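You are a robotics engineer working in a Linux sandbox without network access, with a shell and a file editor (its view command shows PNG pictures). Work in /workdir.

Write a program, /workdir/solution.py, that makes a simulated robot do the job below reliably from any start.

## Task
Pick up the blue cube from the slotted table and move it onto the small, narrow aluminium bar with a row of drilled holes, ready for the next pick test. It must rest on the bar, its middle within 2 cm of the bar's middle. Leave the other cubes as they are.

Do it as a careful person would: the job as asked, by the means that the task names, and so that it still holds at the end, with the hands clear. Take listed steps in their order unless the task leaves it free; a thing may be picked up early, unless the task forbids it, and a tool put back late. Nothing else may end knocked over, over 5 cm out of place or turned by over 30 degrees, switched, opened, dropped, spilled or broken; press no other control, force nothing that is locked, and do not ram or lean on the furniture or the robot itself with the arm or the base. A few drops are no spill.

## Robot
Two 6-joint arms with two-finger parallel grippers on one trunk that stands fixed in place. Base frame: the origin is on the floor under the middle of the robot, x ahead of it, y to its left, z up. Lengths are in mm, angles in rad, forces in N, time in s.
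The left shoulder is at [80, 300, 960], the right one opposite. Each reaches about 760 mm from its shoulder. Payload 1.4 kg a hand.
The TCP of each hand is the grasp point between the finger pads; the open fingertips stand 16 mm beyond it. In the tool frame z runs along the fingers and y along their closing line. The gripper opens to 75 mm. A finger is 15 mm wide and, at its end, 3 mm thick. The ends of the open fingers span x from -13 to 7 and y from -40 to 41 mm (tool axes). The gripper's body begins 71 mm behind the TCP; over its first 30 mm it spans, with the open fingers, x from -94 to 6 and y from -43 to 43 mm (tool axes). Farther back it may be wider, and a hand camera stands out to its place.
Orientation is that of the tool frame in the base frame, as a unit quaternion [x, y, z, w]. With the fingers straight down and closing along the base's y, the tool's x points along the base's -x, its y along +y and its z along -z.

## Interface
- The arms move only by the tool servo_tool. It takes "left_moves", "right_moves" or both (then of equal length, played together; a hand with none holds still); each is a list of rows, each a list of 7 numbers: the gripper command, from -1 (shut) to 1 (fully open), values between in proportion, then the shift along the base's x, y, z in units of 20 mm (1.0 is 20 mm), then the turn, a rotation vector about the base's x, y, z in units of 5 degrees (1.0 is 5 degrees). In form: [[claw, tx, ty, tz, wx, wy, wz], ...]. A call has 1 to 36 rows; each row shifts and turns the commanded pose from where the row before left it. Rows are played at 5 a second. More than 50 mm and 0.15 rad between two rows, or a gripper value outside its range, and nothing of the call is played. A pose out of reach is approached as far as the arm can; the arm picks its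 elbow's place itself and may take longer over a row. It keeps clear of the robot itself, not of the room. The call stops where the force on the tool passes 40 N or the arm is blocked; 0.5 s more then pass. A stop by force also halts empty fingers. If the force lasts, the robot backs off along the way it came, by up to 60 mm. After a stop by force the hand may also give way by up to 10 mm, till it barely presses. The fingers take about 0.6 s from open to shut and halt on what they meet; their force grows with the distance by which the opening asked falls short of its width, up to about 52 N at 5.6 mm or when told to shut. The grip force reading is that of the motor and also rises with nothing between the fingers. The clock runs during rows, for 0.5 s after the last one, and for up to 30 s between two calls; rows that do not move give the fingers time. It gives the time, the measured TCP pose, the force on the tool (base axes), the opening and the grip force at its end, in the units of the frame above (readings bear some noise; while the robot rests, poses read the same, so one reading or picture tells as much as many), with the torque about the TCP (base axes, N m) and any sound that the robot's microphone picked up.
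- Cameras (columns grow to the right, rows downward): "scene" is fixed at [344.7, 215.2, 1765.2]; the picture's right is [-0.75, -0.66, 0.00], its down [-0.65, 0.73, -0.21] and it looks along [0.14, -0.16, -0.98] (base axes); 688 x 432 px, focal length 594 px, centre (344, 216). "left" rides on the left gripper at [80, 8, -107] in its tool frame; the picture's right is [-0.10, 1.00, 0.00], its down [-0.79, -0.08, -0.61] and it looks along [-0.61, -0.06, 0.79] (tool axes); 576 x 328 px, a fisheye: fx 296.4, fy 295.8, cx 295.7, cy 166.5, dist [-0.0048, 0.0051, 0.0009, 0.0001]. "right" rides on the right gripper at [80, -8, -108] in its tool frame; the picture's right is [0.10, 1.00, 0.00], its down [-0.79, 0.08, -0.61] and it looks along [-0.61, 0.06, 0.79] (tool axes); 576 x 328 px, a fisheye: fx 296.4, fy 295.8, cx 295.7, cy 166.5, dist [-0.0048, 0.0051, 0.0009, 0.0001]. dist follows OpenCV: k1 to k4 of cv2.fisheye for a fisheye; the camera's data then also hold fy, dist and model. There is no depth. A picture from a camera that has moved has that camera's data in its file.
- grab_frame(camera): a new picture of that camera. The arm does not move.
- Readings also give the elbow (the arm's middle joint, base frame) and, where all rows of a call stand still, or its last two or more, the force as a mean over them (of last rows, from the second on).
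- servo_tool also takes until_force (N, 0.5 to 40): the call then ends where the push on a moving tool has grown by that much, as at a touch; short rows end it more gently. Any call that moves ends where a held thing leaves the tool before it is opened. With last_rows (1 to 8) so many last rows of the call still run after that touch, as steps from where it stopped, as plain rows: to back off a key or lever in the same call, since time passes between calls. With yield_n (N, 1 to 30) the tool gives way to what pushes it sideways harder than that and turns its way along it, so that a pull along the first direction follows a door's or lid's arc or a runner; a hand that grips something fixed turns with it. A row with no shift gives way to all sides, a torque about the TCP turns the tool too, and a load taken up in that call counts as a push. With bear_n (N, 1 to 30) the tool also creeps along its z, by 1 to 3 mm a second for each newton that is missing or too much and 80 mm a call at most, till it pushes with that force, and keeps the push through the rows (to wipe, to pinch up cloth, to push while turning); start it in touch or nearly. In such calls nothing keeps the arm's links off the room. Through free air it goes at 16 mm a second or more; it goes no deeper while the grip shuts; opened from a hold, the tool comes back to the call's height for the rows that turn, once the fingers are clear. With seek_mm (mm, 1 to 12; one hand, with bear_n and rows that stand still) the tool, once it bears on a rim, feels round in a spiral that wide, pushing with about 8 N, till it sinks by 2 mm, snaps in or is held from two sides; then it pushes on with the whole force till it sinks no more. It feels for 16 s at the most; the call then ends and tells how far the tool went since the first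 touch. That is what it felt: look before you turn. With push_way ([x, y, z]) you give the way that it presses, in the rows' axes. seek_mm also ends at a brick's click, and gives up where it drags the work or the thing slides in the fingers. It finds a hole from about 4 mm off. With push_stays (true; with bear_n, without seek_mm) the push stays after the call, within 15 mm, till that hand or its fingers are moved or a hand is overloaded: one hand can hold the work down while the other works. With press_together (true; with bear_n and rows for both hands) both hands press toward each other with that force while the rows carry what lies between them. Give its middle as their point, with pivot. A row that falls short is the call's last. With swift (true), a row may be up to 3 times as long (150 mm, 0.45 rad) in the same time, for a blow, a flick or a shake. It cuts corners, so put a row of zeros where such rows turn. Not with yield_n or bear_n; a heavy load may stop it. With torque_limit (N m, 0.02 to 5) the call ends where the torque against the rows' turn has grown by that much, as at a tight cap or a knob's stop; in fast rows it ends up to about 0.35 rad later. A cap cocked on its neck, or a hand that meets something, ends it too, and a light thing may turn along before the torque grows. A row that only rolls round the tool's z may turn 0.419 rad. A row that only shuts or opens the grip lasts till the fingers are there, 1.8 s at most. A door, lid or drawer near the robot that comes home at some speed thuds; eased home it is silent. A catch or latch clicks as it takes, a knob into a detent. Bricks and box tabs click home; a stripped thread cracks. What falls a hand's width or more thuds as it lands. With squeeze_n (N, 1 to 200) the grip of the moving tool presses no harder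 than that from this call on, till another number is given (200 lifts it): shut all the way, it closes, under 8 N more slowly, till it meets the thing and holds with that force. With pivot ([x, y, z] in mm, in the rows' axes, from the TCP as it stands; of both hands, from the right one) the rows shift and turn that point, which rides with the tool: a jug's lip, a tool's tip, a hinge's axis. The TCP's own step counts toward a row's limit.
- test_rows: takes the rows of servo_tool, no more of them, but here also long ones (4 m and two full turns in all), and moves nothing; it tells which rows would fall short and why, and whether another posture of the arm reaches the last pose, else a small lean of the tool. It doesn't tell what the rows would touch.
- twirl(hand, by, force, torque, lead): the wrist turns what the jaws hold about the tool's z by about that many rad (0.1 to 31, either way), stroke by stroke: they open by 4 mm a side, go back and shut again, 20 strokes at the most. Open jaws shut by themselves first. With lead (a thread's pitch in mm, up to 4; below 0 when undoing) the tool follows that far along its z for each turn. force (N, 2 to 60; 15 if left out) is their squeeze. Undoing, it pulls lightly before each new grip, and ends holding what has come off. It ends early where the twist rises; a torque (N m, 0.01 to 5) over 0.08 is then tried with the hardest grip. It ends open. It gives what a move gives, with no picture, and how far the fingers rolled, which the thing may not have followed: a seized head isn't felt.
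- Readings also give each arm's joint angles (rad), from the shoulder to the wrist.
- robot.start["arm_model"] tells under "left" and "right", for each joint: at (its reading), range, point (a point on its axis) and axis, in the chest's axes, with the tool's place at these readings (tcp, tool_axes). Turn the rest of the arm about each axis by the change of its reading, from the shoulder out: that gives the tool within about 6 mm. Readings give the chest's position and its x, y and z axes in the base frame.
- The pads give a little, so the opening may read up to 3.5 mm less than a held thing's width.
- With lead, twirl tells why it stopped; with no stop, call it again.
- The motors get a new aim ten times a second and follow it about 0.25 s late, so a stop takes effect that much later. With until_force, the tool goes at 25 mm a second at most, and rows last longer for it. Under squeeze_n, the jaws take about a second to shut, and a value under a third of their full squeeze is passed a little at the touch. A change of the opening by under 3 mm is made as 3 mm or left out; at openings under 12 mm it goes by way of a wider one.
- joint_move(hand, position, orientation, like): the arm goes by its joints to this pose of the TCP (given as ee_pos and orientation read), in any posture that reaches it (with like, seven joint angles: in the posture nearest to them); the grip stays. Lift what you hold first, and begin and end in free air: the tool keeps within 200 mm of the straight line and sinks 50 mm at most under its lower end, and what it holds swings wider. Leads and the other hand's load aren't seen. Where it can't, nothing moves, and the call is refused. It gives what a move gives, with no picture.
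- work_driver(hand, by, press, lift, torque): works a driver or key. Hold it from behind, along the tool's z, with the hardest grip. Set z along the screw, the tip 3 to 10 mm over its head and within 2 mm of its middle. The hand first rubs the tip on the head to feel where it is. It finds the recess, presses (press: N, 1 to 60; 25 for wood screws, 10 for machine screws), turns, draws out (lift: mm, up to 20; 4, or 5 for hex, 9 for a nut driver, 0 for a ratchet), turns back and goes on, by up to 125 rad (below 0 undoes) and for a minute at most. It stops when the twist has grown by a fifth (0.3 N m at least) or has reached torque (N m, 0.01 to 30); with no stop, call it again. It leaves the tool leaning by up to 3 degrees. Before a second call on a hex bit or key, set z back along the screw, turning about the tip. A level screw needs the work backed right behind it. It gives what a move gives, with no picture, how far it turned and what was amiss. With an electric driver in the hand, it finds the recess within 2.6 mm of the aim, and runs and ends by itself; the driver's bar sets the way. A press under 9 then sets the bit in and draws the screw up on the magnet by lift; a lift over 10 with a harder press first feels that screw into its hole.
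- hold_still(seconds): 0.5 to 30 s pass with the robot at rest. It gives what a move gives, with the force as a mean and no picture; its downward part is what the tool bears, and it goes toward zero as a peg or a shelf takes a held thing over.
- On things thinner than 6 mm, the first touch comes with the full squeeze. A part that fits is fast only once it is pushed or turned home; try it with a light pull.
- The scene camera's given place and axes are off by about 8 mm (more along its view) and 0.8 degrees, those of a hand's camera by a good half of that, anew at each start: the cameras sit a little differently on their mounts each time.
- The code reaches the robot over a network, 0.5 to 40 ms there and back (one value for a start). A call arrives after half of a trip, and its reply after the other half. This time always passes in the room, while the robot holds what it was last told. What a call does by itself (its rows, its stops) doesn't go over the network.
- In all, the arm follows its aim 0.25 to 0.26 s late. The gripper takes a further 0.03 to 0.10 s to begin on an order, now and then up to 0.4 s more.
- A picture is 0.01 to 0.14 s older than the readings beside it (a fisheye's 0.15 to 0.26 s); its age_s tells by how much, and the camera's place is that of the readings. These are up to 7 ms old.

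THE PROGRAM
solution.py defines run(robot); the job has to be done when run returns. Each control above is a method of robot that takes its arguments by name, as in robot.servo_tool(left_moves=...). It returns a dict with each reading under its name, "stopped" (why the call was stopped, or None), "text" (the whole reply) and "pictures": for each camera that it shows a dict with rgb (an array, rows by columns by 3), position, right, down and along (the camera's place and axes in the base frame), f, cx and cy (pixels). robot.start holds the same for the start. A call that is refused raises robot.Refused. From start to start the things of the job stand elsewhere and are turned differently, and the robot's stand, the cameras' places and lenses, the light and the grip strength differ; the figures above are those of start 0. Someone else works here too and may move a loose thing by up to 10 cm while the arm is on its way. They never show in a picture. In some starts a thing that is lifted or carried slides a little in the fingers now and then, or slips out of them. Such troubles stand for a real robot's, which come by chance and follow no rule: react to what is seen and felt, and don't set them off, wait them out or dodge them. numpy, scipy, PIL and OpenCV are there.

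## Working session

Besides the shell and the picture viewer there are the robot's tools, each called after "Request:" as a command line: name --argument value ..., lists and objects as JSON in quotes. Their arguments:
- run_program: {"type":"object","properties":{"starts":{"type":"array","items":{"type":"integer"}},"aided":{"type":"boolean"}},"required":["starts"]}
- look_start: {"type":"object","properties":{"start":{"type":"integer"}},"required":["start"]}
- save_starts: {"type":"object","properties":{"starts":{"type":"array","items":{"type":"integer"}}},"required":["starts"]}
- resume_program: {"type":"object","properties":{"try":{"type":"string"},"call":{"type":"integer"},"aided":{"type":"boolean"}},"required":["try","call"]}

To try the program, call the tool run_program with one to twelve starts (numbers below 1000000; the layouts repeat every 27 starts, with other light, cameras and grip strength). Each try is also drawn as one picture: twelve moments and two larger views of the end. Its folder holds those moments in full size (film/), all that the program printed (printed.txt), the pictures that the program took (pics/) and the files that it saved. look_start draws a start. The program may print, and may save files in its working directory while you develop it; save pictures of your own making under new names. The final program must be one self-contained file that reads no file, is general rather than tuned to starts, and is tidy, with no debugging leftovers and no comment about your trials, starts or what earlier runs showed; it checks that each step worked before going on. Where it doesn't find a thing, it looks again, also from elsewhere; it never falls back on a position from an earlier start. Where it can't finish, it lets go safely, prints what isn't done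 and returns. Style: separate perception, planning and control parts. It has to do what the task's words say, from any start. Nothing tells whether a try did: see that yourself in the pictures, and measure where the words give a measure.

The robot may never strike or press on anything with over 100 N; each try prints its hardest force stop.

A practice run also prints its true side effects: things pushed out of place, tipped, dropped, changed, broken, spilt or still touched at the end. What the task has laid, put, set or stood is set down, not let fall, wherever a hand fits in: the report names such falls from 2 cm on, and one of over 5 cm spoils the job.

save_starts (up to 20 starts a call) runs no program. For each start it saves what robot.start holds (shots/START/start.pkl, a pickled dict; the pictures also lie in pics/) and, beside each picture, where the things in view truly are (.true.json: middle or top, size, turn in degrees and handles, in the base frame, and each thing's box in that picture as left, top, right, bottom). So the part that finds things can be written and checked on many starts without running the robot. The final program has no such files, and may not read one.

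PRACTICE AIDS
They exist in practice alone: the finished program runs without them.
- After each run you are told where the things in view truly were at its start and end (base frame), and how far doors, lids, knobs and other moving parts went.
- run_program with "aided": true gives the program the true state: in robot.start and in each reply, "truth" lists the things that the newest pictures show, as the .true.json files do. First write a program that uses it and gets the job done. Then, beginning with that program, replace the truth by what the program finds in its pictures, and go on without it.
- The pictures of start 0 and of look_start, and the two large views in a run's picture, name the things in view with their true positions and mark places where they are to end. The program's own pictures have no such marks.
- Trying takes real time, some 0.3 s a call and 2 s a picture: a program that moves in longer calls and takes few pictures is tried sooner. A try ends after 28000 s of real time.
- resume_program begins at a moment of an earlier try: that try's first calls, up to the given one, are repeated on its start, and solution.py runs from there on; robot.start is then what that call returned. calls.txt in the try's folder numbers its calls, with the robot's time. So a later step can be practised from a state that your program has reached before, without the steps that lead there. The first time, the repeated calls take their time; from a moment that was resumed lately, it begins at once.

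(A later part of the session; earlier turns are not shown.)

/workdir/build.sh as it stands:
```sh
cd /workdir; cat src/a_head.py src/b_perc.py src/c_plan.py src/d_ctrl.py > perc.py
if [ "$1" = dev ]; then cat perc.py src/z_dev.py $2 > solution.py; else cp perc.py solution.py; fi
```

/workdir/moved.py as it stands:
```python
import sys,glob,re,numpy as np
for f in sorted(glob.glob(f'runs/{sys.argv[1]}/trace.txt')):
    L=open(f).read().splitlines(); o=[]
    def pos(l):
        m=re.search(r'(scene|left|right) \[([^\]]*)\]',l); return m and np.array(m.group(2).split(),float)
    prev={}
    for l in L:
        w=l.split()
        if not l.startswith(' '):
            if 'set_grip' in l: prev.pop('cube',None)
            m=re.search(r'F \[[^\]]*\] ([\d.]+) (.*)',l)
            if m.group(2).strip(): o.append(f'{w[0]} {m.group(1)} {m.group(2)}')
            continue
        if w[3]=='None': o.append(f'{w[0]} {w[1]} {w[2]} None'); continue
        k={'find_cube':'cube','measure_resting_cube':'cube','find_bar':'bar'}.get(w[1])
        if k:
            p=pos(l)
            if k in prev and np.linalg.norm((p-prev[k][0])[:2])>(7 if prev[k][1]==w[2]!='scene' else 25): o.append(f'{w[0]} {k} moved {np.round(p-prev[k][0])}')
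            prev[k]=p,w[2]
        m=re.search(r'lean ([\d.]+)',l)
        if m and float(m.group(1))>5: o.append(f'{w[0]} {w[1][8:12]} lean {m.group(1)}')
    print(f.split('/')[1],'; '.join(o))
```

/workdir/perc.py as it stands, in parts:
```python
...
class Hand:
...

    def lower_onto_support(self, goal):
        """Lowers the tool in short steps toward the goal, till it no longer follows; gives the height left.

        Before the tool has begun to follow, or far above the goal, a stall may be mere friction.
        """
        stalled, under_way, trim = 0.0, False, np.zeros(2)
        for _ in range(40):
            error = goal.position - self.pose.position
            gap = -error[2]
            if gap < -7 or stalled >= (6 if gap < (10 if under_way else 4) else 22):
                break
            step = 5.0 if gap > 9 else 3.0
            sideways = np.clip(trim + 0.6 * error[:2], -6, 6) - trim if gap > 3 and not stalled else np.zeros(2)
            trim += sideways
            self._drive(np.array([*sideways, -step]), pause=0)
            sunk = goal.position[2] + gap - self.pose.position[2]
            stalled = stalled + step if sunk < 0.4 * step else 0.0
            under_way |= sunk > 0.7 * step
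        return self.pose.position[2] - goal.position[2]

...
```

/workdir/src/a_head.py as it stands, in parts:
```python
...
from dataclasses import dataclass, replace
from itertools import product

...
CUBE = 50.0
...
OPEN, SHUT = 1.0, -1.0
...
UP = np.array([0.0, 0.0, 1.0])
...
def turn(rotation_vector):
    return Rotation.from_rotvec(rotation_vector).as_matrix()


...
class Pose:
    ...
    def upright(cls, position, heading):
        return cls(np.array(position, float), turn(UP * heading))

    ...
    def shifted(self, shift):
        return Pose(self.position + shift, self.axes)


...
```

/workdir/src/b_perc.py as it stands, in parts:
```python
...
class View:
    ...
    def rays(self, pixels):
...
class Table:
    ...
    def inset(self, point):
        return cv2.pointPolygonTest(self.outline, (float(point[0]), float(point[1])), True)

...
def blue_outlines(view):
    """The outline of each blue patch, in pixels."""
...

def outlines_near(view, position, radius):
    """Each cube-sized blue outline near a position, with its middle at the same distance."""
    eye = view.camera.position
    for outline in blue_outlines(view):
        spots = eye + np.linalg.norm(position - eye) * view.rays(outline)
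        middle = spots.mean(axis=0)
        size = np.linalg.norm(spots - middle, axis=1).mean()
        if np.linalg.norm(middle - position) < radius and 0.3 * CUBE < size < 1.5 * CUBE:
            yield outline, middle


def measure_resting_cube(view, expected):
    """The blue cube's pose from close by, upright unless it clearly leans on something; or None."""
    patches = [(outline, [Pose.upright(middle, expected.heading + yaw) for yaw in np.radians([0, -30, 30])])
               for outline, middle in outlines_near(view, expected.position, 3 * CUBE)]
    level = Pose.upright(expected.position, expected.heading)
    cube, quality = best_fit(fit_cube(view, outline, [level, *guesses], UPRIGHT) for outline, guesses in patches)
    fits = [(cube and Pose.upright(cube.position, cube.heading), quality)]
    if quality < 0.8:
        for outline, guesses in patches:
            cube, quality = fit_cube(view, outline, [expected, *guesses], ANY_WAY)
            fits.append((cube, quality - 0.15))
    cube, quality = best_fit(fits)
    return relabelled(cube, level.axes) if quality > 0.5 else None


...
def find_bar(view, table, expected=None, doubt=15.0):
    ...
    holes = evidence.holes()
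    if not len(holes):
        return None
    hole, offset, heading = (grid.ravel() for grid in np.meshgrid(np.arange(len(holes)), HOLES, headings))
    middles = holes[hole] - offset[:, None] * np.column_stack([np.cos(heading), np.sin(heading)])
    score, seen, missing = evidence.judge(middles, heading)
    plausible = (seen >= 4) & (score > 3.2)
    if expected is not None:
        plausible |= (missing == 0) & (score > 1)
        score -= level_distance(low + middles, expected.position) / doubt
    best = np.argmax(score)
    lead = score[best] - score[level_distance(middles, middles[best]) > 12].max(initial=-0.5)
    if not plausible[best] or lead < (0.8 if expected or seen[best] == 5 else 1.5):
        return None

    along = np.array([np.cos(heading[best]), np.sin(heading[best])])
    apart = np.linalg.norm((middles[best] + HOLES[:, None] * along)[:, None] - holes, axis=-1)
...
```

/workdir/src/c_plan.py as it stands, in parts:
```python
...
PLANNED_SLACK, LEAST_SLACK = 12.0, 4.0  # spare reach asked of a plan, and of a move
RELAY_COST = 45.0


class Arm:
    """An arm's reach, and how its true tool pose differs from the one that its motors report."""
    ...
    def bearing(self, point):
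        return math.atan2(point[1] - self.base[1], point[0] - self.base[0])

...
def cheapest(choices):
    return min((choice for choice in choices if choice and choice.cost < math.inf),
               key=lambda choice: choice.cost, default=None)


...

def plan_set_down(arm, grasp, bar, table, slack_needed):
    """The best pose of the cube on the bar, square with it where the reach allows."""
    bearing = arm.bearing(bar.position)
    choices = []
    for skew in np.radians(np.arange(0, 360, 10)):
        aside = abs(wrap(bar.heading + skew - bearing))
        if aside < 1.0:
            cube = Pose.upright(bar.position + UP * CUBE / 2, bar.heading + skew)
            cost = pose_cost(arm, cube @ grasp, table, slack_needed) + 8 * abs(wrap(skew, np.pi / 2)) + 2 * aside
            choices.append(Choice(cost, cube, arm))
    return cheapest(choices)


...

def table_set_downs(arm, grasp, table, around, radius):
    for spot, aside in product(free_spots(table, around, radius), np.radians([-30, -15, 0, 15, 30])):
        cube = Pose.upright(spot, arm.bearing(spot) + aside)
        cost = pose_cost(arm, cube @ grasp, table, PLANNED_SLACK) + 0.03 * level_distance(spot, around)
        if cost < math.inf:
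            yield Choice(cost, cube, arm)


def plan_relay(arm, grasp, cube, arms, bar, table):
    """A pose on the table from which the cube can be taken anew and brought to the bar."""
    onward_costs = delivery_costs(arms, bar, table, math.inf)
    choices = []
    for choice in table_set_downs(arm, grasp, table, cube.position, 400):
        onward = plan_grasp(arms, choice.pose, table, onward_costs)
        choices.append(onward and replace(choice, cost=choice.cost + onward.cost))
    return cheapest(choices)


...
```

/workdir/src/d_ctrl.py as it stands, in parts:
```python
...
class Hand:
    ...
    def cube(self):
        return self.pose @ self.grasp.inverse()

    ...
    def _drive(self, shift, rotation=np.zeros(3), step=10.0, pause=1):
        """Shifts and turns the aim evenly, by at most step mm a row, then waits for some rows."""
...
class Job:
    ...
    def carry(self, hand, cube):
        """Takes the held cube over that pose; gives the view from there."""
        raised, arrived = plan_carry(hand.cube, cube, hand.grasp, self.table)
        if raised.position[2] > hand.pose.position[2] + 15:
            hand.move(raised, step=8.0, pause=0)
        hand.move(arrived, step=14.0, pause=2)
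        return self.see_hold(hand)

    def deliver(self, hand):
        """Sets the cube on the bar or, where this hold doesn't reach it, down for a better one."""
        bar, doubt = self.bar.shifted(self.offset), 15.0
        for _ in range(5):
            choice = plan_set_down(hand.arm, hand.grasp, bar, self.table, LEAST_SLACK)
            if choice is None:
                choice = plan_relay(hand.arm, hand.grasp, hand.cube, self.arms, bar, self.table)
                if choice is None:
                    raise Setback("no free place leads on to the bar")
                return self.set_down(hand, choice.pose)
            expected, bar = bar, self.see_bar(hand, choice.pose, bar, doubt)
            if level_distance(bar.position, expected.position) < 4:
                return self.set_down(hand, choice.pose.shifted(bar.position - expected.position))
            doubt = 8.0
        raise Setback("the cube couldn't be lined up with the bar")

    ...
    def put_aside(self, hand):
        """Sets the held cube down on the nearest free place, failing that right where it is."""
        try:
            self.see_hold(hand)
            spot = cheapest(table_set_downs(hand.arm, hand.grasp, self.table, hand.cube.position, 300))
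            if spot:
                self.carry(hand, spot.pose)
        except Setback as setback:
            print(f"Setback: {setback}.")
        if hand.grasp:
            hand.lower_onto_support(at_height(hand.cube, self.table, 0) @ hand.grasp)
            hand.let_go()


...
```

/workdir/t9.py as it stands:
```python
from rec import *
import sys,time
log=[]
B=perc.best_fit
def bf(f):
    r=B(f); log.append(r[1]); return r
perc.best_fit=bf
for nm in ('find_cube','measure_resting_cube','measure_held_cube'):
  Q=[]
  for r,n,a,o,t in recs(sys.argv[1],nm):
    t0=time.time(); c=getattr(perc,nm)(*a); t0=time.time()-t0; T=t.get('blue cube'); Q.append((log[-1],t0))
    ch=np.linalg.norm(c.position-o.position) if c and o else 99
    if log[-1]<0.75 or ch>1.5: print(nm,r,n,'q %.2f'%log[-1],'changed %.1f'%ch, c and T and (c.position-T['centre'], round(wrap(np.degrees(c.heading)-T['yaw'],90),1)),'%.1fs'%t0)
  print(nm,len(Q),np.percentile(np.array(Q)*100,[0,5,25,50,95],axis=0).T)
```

```bash
cd /workdir; python - <<'E'
p='src/b_perc.py'; s=open(p).read()
old=s[s.index("def outlines_near"):s.index("def measure_resting_cube")]
new='''def outlines_near(view, position, radius):
    """Each cube-sized blue outline near a position, with its middle at the same distance.

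    Of a patch that runs on into a blue background, only the part at that position is taken.
    """
    eye = view.camera.position
    for outline in blue_outlines(view):
        spots = eye + np.linalg.norm(position - eye) * view.rays(outline)
        if np.linalg.norm(spots - spots.mean(axis=0), axis=1).max() > 1.8 * CUBE:
            near = np.linalg.norm(spots - position, axis=1) < 1.1 * CUBE
            outline, spots = outline[near], spots[near]
        if len(spots) > 20:
            middle = spots.mean(axis=0)
            if np.linalg.norm(middle - position) < radius and np.linalg.norm(spots.std(axis=0)) > 0.3 * CUBE:
                yield outline, middle


'''
s=s.replace(old,new).replace("(missing == 0) & (score > 1)","(missing == 0) & (score > 0.8)")
open(p,'w').write(s)

p='src/c_plan.py'; s=open(p).read()
s=s.replace('''RELAY_COST = 45.0
''','''RELAY_COST = 45.0
SLIGHT_LEANS = (0.0, 0.1, -0.1, 0.2, -0.2)  # at which a cube that has turned in the fingers may be set down
ALL_LEANS = SLIGHT_LEANS + (0.35, -0.35, 0.5, -0.5)
''')
s=s.replace('''def plan_set_down(arm, grasp, bar, table, slack_needed):''','''def standing(position, heading, lean):
    """The cube tipped on a lower edge, so that it settles in that upright pose when it is let go."""
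    edge, axes = CUBE / 2 * np.array([np.sign(lean), 0.0, -1.0]), turn([0, lean, 0])
    return Pose.upright(position, heading) @ Pose(edge - axes @ edge, axes)


def first_plan(planner, leans):
    """What the planner gives for the first of the leans at which it finds a way; or None."""
    return next(filter(None, map(planner, leans)), None)


def plan_set_down(arm, grasp, bar, table, slack_needed, lean=0.0):''')
s=s.replace("cube = Pose.upright(bar.position + UP * CUBE / 2, bar.heading + skew)","cube = standing(bar.position + UP * CUBE / 2, bar.heading + skew, lean)")
s=s.replace("def table_set_downs(arm, grasp, table, around, radius):","def table_set_downs(arm, grasp, table, around, radius, lean=0.0):")
s=s.replace("cube = Pose.upright(spot, arm.bearing(spot) + aside)","cube = standing(spot, arm.bearing(spot) + aside, lean)")
s=s.replace('''def plan_relay(''','''def plan_put_aside(arm, grasp, cube, table):
    """The nearest free pose on the table for the held cube."""
    return first_plan(lambda lean: cheapest(table_set_downs(arm, grasp, table, cube.position, 250, lean)), ALL_LEANS)


def plan_relay(''')
open(p,'w').write(s)

p='src/d_ctrl.py'; s=open(p).read()
s=s.replace("choice = plan_set_down(hand.arm, hand.grasp, bar, self.table, LEAST_SLACK)","choice = first_plan(partial(plan_set_down, hand.arm, hand.grasp, bar, self.table, LEAST_SLACK), SLIGHT_LEANS)")
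s=s.replace("spot = cheapest(table_set_downs(hand.arm, hand.grasp, self.table, hand.cube.position, 300))","spot = plan_put_aside(hand.arm, hand.grasp, hand.cube, self.table)")
open(p,'w').write(s)
p='src/a_head.py'; s=open(p).read()
s=s.replace("from itertools","from functools import partial\nfrom itertools")
open(p,'w').write(s)
E
cat > src/y_slip.py <<'E'
# inject: let the cube go near the bar once
_rng=np.random.default_rng(int(abs(time.time()*1e6))%2**31)
_sb=Job.see_bar; _done=[]
def see_bar(self,hand,placed,expected,doubt):
    if not _done:
        _done.append(1)
        side=expected.axes[:,1]*_rng.choice([-1,1])
        if self.table.inset(expected.position+side*70)<10: side=-side
        off=side*_rng.uniform(18,45)+expected.axes[:,0]*_rng.uniform(-25,25)
        print('inject slip',off)
        self.carry(hand,placed.shifted(off))
        hand._grip=0.6; hand._drive(UP*10,pause=2); hand._grip=SHUT; hand._drive(np.zeros(3),pause=4)
    return _sb(self,hand,placed,expected,doubt)
Job.see_bar=see_bar
E
sh build.sh dev src/y_slip.py; python t9.py '00[5-7]*'
```

```text
find_cube 005_start16 32 q 0.66 changed 0.0 (array([ -0.2,  -5.2, -19.5]), 4.0) 0.2s
find_cube 005_start16 32 q 0.65 changed 0.0 (array([-3.4, -5.3, -7.5]), 4.6) 0.2s
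find_cube 005_start19 34 q 0.70 changed 0.0 (array([  9.3,  -2.7, -19.9]), -0.8) 0.2s
find_cube 005_start19 34 q 0.66 changed 0.0 (array([ 7.2, -2.1, -7.9]), -0.7) 0.2s
find_cube 005_start21 34 q 0.74 changed 0.0 (array([-1.7, 10.8,  0.4]), 1.5) 0.2s
find_cube 006_start17 5 q 0.74 changed 0.0 (array([ -2.1, -11.1,   4.3]), -0.3) 0.2s
find_cube 006_start18 5 q 0.69 changed 0.0 (array([10.1,  4.9, 11.7]), 0.8) 0.2s
find_cube 006_start26 40 q 0.56 changed 0.0 (array([  8.9, -16. , -12.8]), -0.7) 0.4s
find_cube 006_start9 38 q 0.73 changed 0.0 (array([  2.7,   2.8, -16.2]), -1.1) 0.2s
find_cube 006_start9 38 q 0.74 changed 0.0 (array([-1.6,  1.7, -4.2]), -1.0) 0.2s
find_cube 007_start2002 38 q 0.45 changed 0.0 (array([ 10.7, -11.1,  -9.4]), -0.3) 0.2s
find_cube 007_start9009 5 q 0.73 changed 0.0 (array([  9.7,   1.3, -15.5]), -3.0) 0.2s
find_cube 118 [[45.2 70.2 81.5 86.1 97.6]
 [ 5.2  5.6  6.4 18.  20.9]]
measure_resting_cube 005_start15 54 q 0.73 changed 0.0 (array([ -0.3,  -5.1, -11.1]), 0.3) 1.0s
measure_resting_cube 126 [[72.6 82.1 87.1 91.7 98.6]
 [ 4.5  4.8  5.2  5.9 51.9]]
measure_held_cube 005_start11 15 q 0.67 changed 0.0 (array([ -0.3,   7.5, -12.8]), 0.5) 0.2s
measure_held_cube 005_start11 17 q 0.50 changed 99.0 None 0.2s
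measure_held_cube 005_start11 19 q 0.46 changed 99.0 None 0.3s
measure_held_cube 006_start18 21 q 0.60 changed 0.0 (array([ 3.5, -3.5, 12.5]), 0.9) 0.2s
measure_held_cube 007_start1001 20 q 0.74 changed 0.0 (array([-3. , -4.4,  1.8]), 0.2) 0.2s
measure_held_cube 149 [[46.4 77.2 84.5 88.1 95.8]
 [ 4.4  4.9  5.4 15.8 26.2]]
```

Request:
run_program --starts '[200,201,202,203,204,205,206,207,208,209,210,212]' --aided true

```text
start 200: the program ran to its end; ended at 50 s after 37 calls; force stops 0; side effects: none; picture: runs/009_start200/film.png
truly, at the start (base frame, mm): blue cube middle [536.0, -42.0, 875.0], turned -153.0 degrees; drilled aluminium bar middle [395.0, 61.0, 856.0], turned 147.0 degrees; red cube middle [702.0, -224.0, 875.0], turned 68.0 degrees; white cube middle [777.0, -373.0, 875.0], turned 65.0 degrees
truly, at the end (base frame, mm): blue cube middle [398.0, 65.0, 887.0], turned -120.0 degrees; drilled aluminium bar middle [395.0, 61.0, 856.0], turned 148.0 degrees
inject slip [16.4 18.4 -0. ]
Done: the blue cube rests on the bar, 4 mm from its middle.

start 201: the program ran to its end; ended at 72 s after 54 calls; force stops 0; side effects: none; picture: runs/009_start201/film.png
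truly, at the start (base frame, mm): blue cube middle [562.0, -112.0, 875.0], turned 109.0 degrees; drilled aluminium bar middle [582.0, 24.0, 856.0], turned -24.0 degrees; red cube middle [752.0, -174.0, 875.0], turned 68.0 degrees; white cube middle [827.0, -323.0, 875.0], turned 65.0 degrees
truly, at the end (base frame, mm): blue cube middle [583.0, 26.0, 887.0], turned -142.0 degrees; drilled aluminium bar middle [582.0, 24.0, 856.0], turned -24.0 degrees
inject slip [-25.2 -23.4   0. ]
Setback: the cube slipped out of the fingers.
Done: the blue cube rests on the bar, 2 mm from its middle.

start 202: the program ran to its end; ended at 135 s after 117 calls; force stops 0; side effects: none; picture: runs/009_start202/film.png
truly, at the start (base frame, mm): blue cube middle [536.0, -66.0, 875.0], turned -117.0 degrees; drilled aluminium bar middle [504.0, 94.0, 856.0], turned -178.0 degrees; red cube middle [752.0, -124.0, 875.0], turned 68.0 degrees; white cube middle [827.0, -273.0, 875.0], turned 65.0 degrees
truly, at the end (base frame, mm): blue cube middle [494.0, 84.0, 887.0], turned -89.0 degrees; drilled aluminium bar middle [504.0, 94.0, 856.0], turned -178.0 degrees
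inject slip [-11.8  25.8   0. ]
Setback: the cube doesn't come to rest at the expected height.
Setback: the hand camera doesn't show the cube on the table where it was.
Setback: the hand camera doesn't show the cube on the table where it was.
Setback: the hand camera doesn't show the cube on the table where it was.
Setback: the hand camera doesn't show the cube on the table where it was.
Setback: the hand camera doesn't show the cube on the table where it was.
Setback: the hand camera doesn't show the cube on the table where it was.
Done: the blue cube rests on the bar, 15 mm from its middle.

start 203: the program ran to its end; ended at 52 s after 40 calls; force stops 0; side effects: none; picture: runs/009_start203/film.png
truly, at the start (base frame, mm): blue cube middle [415.0, -121.0, 875.0], turned -44.0 degrees; drilled aluminium bar middle [527.0, 131.0, 856.0], turned -161.0 degrees; red cube middle [702.0, -224.0, 875.0], turned 68.0 degrees; white cube middle [777.0, -373.0, 875.0], turned 65.0 degrees
truly, at the end (base frame, mm): blue cube middle [529.0, 128.0, 887.0], turned 22.0 degrees; drilled aluminium bar middle [527.0, 131.0, 856.0], turned -161.0 degrees
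inject slip [-29.7  20.    0. ]
Done: the blue cube rests on the bar, 3 mm from its middle.

start 204: the program ran to its end; ended at 126 s after 91 calls; force stops 0; side effects: none; picture: runs/009_start204/film.png
truly, at the start (base frame, mm): blue cube middle [480.0, -204.0, 875.0], turned -115.0 degrees; drilled aluminium bar middle [659.0, 89.0, 856.0], turned -113.0 degrees; red cube middle [802.0, -174.0, 875.0], turned 68.0 degrees
truly, at the end (base frame, mm): blue cube middle [662.0, 89.0, 887.0], turned 138.0 degrees; drilled aluminium bar middle [659.0, 89.0, 856.0], turned -113.0 degrees
inject slip [ 31.7 -25.9  -0. ]
Setback: the cube slipped out of the fingers.
Done: the blue cube rests on the bar, 3 mm from its middle.

start 205: the program ran to its end; ended at 79 s after 56 calls; force stops 0; side effects: none; picture: runs/009_start205/film.png
truly, at the start (base frame, mm): blue cube middle [581.0, -313.0, 875.0], turned 156.0 degrees; drilled aluminium bar middle [519.0, 154.0, 856.0], turned 37.0 degrees; red cube middle [802.0, -224.0, 875.0], turned 68.0 degrees
truly, at the end (base frame, mm): blue cube middle [520.0, 154.0, 887.0], turned -143.0 degrees; drilled aluminium bar middle [519.0, 154.0, 856.0], turned 37.0 degrees
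inject slip [ 16.2 -39.   -0. ]
Setback: the cube slipped out of the fingers.
Done: the blue cube rests on the bar, 1 mm from its middle.

start 206: the program ran to its end; ended at 79 s after 57 calls; force stops 0; side effects: none; picture: runs/009_start206/film.png
truly, at the start (base frame, mm): blue cube middle [536.0, -82.0, 875.0], turned 72.0 degrees; drilled aluminium bar middle [602.0, 138.0, 856.0], turned 165.0 degrees; red cube middle [752.0, -124.0, 875.0], turned 68.0 degrees; white cube middle [827.0, -273.0, 875.0], turned 65.0 degrees
truly, at the end (base frame, mm): blue cube middle [605.0, 137.0, 887.0], turned 73.0 degrees; drilled aluminium bar middle [602.0, 138.0, 856.0], turned 165.0 degrees
inject slip [23.7 19.3 -0. ]
Setback: the cube slipped out of the fingers.
Done: the blue cube rests on the bar, 3 mm from its middle.

start 207: the program ran to its end; ended at 75 s after 54 calls; force stops 0; side effects: none; picture: runs/009_start207/film.png
truly, at the start (base frame, mm): blue cube middle [584.0, -289.0, 875.0], turned 27.0 degrees; drilled aluminium bar middle [388.0, 84.0, 856.0], turned 80.0 degrees; red cube middle [702.0, -124.0, 875.0], turned 68.0 degrees; white cube middle [777.0, -273.0, 875.0], turned 65.0 degrees
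truly, at the end (base frame, mm): blue cube middle [389.0, 83.0, 887.0], turned 81.0 degrees; drilled aluminium bar middle [388.0, 84.0, 856.0], turned 80.0 degrees
inject slip [20.  -6.2 -0. ]
Setback: the cube slipped out of the fingers.
Done: the blue cube rests on the bar, 2 mm from its middle.

start 208: the program ran to its end; ended at 73 s after 52 calls; force stops 0; side effects: none; picture: runs/009_start208/film.png
truly, at the start (base frame, mm): blue cube middle [465.0, -76.0, 875.0], turned 114.0 degrees; drilled aluminium bar middle [434.0, 35.0, 856.0], turned -66.0 degrees; red cube middle [702.0, -224.0, 875.0], turned 68.0 degrees; white cube middle [777.0, -373.0, 875.0], turned 65.0 degrees
truly, at the end (base frame, mm): blue cube middle [434.0, 37.0, 887.0], turned 25.0 degrees; drilled aluminium bar middle [434.0, 35.0, 856.0], turned -65.0 degrees
inject slip [28.7 27.7  0. ]
Setback: the cube slipped out of the fingers.
Done: the blue cube rests on the bar, 2 mm from its middle.

start 209: the program ran to its end; ended at 114 s after 88 calls; force stops 0; side effects: none; picture: runs/009_start209/film.png
truly, at the start (base frame, mm): blue cube middle [637.0, -116.0, 875.0], turned -32.0 degrees; drilled aluminium bar middle [577.0, 283.0, 856.0], turned 112.0 degrees; red cube middle [752.0, -124.0, 875.0], turned 68.0 degrees; white cube middle [827.0, -273.0, 875.0], turned 65.0 degrees
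truly, at the end (base frame, mm): blue cube middle [580.0, 282.0, 887.0], turned 23.0 degrees; drilled aluminium bar middle [577.0, 283.0, 856.0], turned 112.0 degrees
inject slip [ 33.6 -12.6  -0. ]
Setback: the cube slipped out of the fingers.
Done: the blue cube rests on the bar, 3 mm from its middle.

start 210: the program ran to its end; ended at 80 s after 55 calls; force stops 0; side effects: none; picture: runs/009_start210/film.png
truly, at the start (base frame, mm): blue cube middle [666.0, -111.0, 875.0], turned -17.0 degrees; drilled aluminium bar middle [552.0, 188.0, 856.0], turned 43.0 degrees; red cube middle [702.0, -224.0, 875.0], turned 68.0 degrees; white cube middle [777.0, -373.0, 875.0], turned 65.0 degrees
truly, at the end (base frame, mm): blue cube middle [552.0, 188.0, 887.0], turned -45.0 degrees; drilled aluminium bar middle [552.0, 188.0, 856.0], turned 43.0 degrees
inject slip [-15.5  31.    0. ]
Setback: the cube slipped out of the fingers.
Done: the blue cube rests on the bar, 1 mm from its middle.

start 212: the program ran to its end; ended at 41 s after 30 calls; force stops 0; side effects: none; picture: runs/009_start212/film.png
truly, at the start (base frame, mm): blue cube middle [636.0, -1.0, 875.0], turned -10.0 degrees; drilled aluminium bar middle [669.0, 102.0, 856.0], turned -59.0 degrees; red cube middle [802.0, -124.0, 875.0], turned 68.0 degrees
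truly, at the end (base frame, mm): blue cube middle [691.0, 139.0, 883.0], turned -62.0 degrees; drilled aluminium bar middle [669.0, 102.0, 856.0], turned -59.0 degrees
inject slip [27.  15.1 -0. ]
Setback: the cube slipped out of the fingers.
Setback: the cube is out of reach.
Setback: the cube is out of reach.
Setback: the cube is out of reach.
Setback: the cube is out of reach.
Setback: the cube is out of reach.
Setback: the cube is out of reach.
Not done: the blue cube isn't known to rest on the bar; it lies 43 mm from the bar's middle.
```

```bash
cd /workdir; python moved.py '009*' | cut -c1-330; grep -v -E 'park|fit_slots.*array' runs/009_start202/trace.txt | sed 's/measure_//; s/array//; s/lower_onto_support/low/' | cut -c1-170 | sed -n 17,70p | awk '!/\/low/ || NR%3==0'
```

```text
009_start200 21 held lean 23.9
009_start201 
009_start202 21 held lean 88.9; 24 fit_slots left None; 24 held lean 24.2; 26 fit_slots left None; 26 held lean 24.0; 28 fit_slots left None; 28 held lean 24.2; 73 held lean 33.7; 95 measure_resting_cube left None; 99 measure_resting_cube left None; 103 measure_resting_cube left None; 107 measure_resting_cube left None; 111 meas
009_start203 
009_start204 
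009_start205 28 rest lean 15.2; 32 rest lean 15.6; 35 held lean 15.8
009_start206 25 rest lean 18.5; 27 rest lean 18.3; 30 rest lean 16.3; 33 held lean 17.3; 36 find_bar left None; 36 find_bar left None; 37 find_bar scene None
009_start207 26 rest lean 18.2; 28 rest lean 18.1; 32 rest lean 18.3; 35 held lean 20.0
009_start208 
009_start209 
009_start210 19 held lean 8.6
009_start212 
20 32.1 l deliver/see_bar/see_bar/carry/move aim [503.5  90.6 925.2] err [0.9 2.5 1.9] tilt 39 slack 107 F [-3.3, 3.5, -1.5] 48.8  
    21 held_cube left [507.7  92.7 882.3] -14 lean 88.9 true [507.0, 97.0, 887.0] -87.0 tilt 1 ERR [ 0.7 -4.3 -4.7] -16.5 0.1s
    21 find_bar left [503.   89.5 857.7] 2 lean 0.0 true [504.0, 94.0, 856.0] -178.0 tilt 0 ERR [-1.  -4.5  1.7] 0.1 0.0s
22 36.7 l deliver/set_down/carry/move aim [ 504.1   92.9 1072.8] err [-0.2  1.5  1.6] tilt 40 slack 31 F [-7.1, 4.0, -4.4] 48.8  
23 41.4 l deliver/set_down/carry/move aim [ 464.5   88.3 1031.5] err [13.2  2.1 12. ] tilt 129 slack -239 F [-1.2, 1.4, 1.5] 48.8  
    24 fit_slots left None
    24 held_cube left [ 513.4   91.3 1024. ] 2 lean 24.2 true [517.0, 92.0, 1024.0] -89.0 tilt 66 ERR [-3.6 -0.7  0. ] 1.2 0.1s
25 42.7 l deliver/set_down/carry/move aim [ 464.3   88.5 1032. ] err [13.5  1.8 11.9] tilt 130 slack -237 F [0.9, -0.5, -0.1] 48.8  
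    26 fit_slots left None
    26 held_cube left [ 513.4   91.1 1024.5] 2 lean 24.0 true [517.0, 91.0, 1024.0] -89.0 tilt 66 ERR [-3.6  0.1  0.5] 1.1 0.1s
27 43.9 l deliver/set_down/carry/move aim [ 464.3   88.5 1031.9] err [13.5  1.8 12. ] tilt 129 slack -238 F [0.8, -0.8, 0.4] 48.8  
    28 fit_slots left None
    28 held_cube left [ 513.5   91.2 1024.5] 2 lean 24.2 true [517.0, 91.0, 1024.0] -89.0 tilt 66 ERR [-3.5  0.2  0.5] 1.2 0.1s
29 45.1 l deliver/set_down/nudge aim [ 452.    86.9 1031.9] err [19.9  0.8  6.8] tilt 129 slack -234 F [1.9, -0.8, -1.8] 48.8  
30 46.1 l deliver/set_down/nudge aim [ 450.3   86.9 1031.9] err [20.3  1.5  7.9] tilt 129 slack -233 F [2.9, -1.3, -3.3] 48.8  
31 47.0 l deliver/set_down/nudge aim [ 450.3   86.9 1031.9] err [20.3  1.5  7.9] tilt 129 slack -233 F [2.8, -1.6, -2.0] 48.8  
32 48.0 l deliver/set_down/nudge aim [ 450.3   86.9 1031.9] err [20.2  1.5  7.9] tilt 129 slack -233 F [3.0, -1.4, -2.2] 48.8  
33 48.7 l deliver/set_down/low aim [ 446.6   86.9 1026.9] err [20.2  1.6 10.5] tilt 129 slack -230 F [3.9, -3.0, -2.7] 48.8  
36 50.9 l deliver/set_down/low aim [ 444.3   86.6 1011.9] err [21.4  2.1 22.8] tilt 129 slack -225 F [0.5, 0.5, 0.5] 48.8  
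39 53.1 l deliver/set_down/low aim [444.3  86.2 996.9] err [22.   3.  35.2] tilt 129 slack -221 F [-0.5, -0.5, 0.3] 48.8  
42 55.4 l deliver/set_down/low aim [444.3  86.4 981.9] err [22.1  1.7 43.2] tilt 129 slack -217 F [0.1, 0.3, 0.8] 48.8  
45 57.6 l deliver/set_down/low aim [444.3  86.3 966.9] err [23.3  0.8 49.1] tilt 129 slack -213 F [1.7, -1.2, -0.2] 48.8  
48 59.8 l deliver/set_down/low aim [444.3  87.5 951.9] err [23.5  0.5 60. ] tilt 129 slack -210 F [-0.2, -0.2, 1.8] 48.8  
51 62.0 l deliver/set_down/low aim [444.3  87.6 936.9] err [25.   0.4 64.7] tilt 129 slack -208 F [-1.5, 0.3, 1.4] 48.8  
54 64.2 l deliver/set_down/low aim [444.3  88.  921.9] err [25.6  0.1 73.7] tilt 129 slack -205 F [-0.5, 0.1, 1.5] 48.8  
57 66.4 l deliver/set_down/low aim [444.3  89.  906.9] err [26.5 -1.2 84.9] tilt 129 slack -203 F [-1.3, 0.6, 1.4] 48.8  
60 68.6 l deliver/set_down/low aim [444.3  89.5 891.9] err [27.5 -1.  89.9] tilt 129 slack -202 F [-0.5, -0.6, 1.3] 48.8  
63 70.8 l deliver/set_down/low aim [444.3  90.3 876.9] err [28.4 -2.2 95.7] tilt 129 slack -200 F [-1.3, 0.2, -0.5] 48.8  
66 73.0 l deliver/set_down/low aim [444.3  90.5 861.9] err [ 29.2  -1.8 104.7] tilt 129 slack -200 F [-2.7, 0.9, 1.6] 48.8  
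69 75.2 l deliver/set_down/low aim [444.3  90.5 846.9] err [ 29.7  -1.9 110. ] tilt 129 slack -199 F [-1.6, 0.4, 0.1] 48.8  
```

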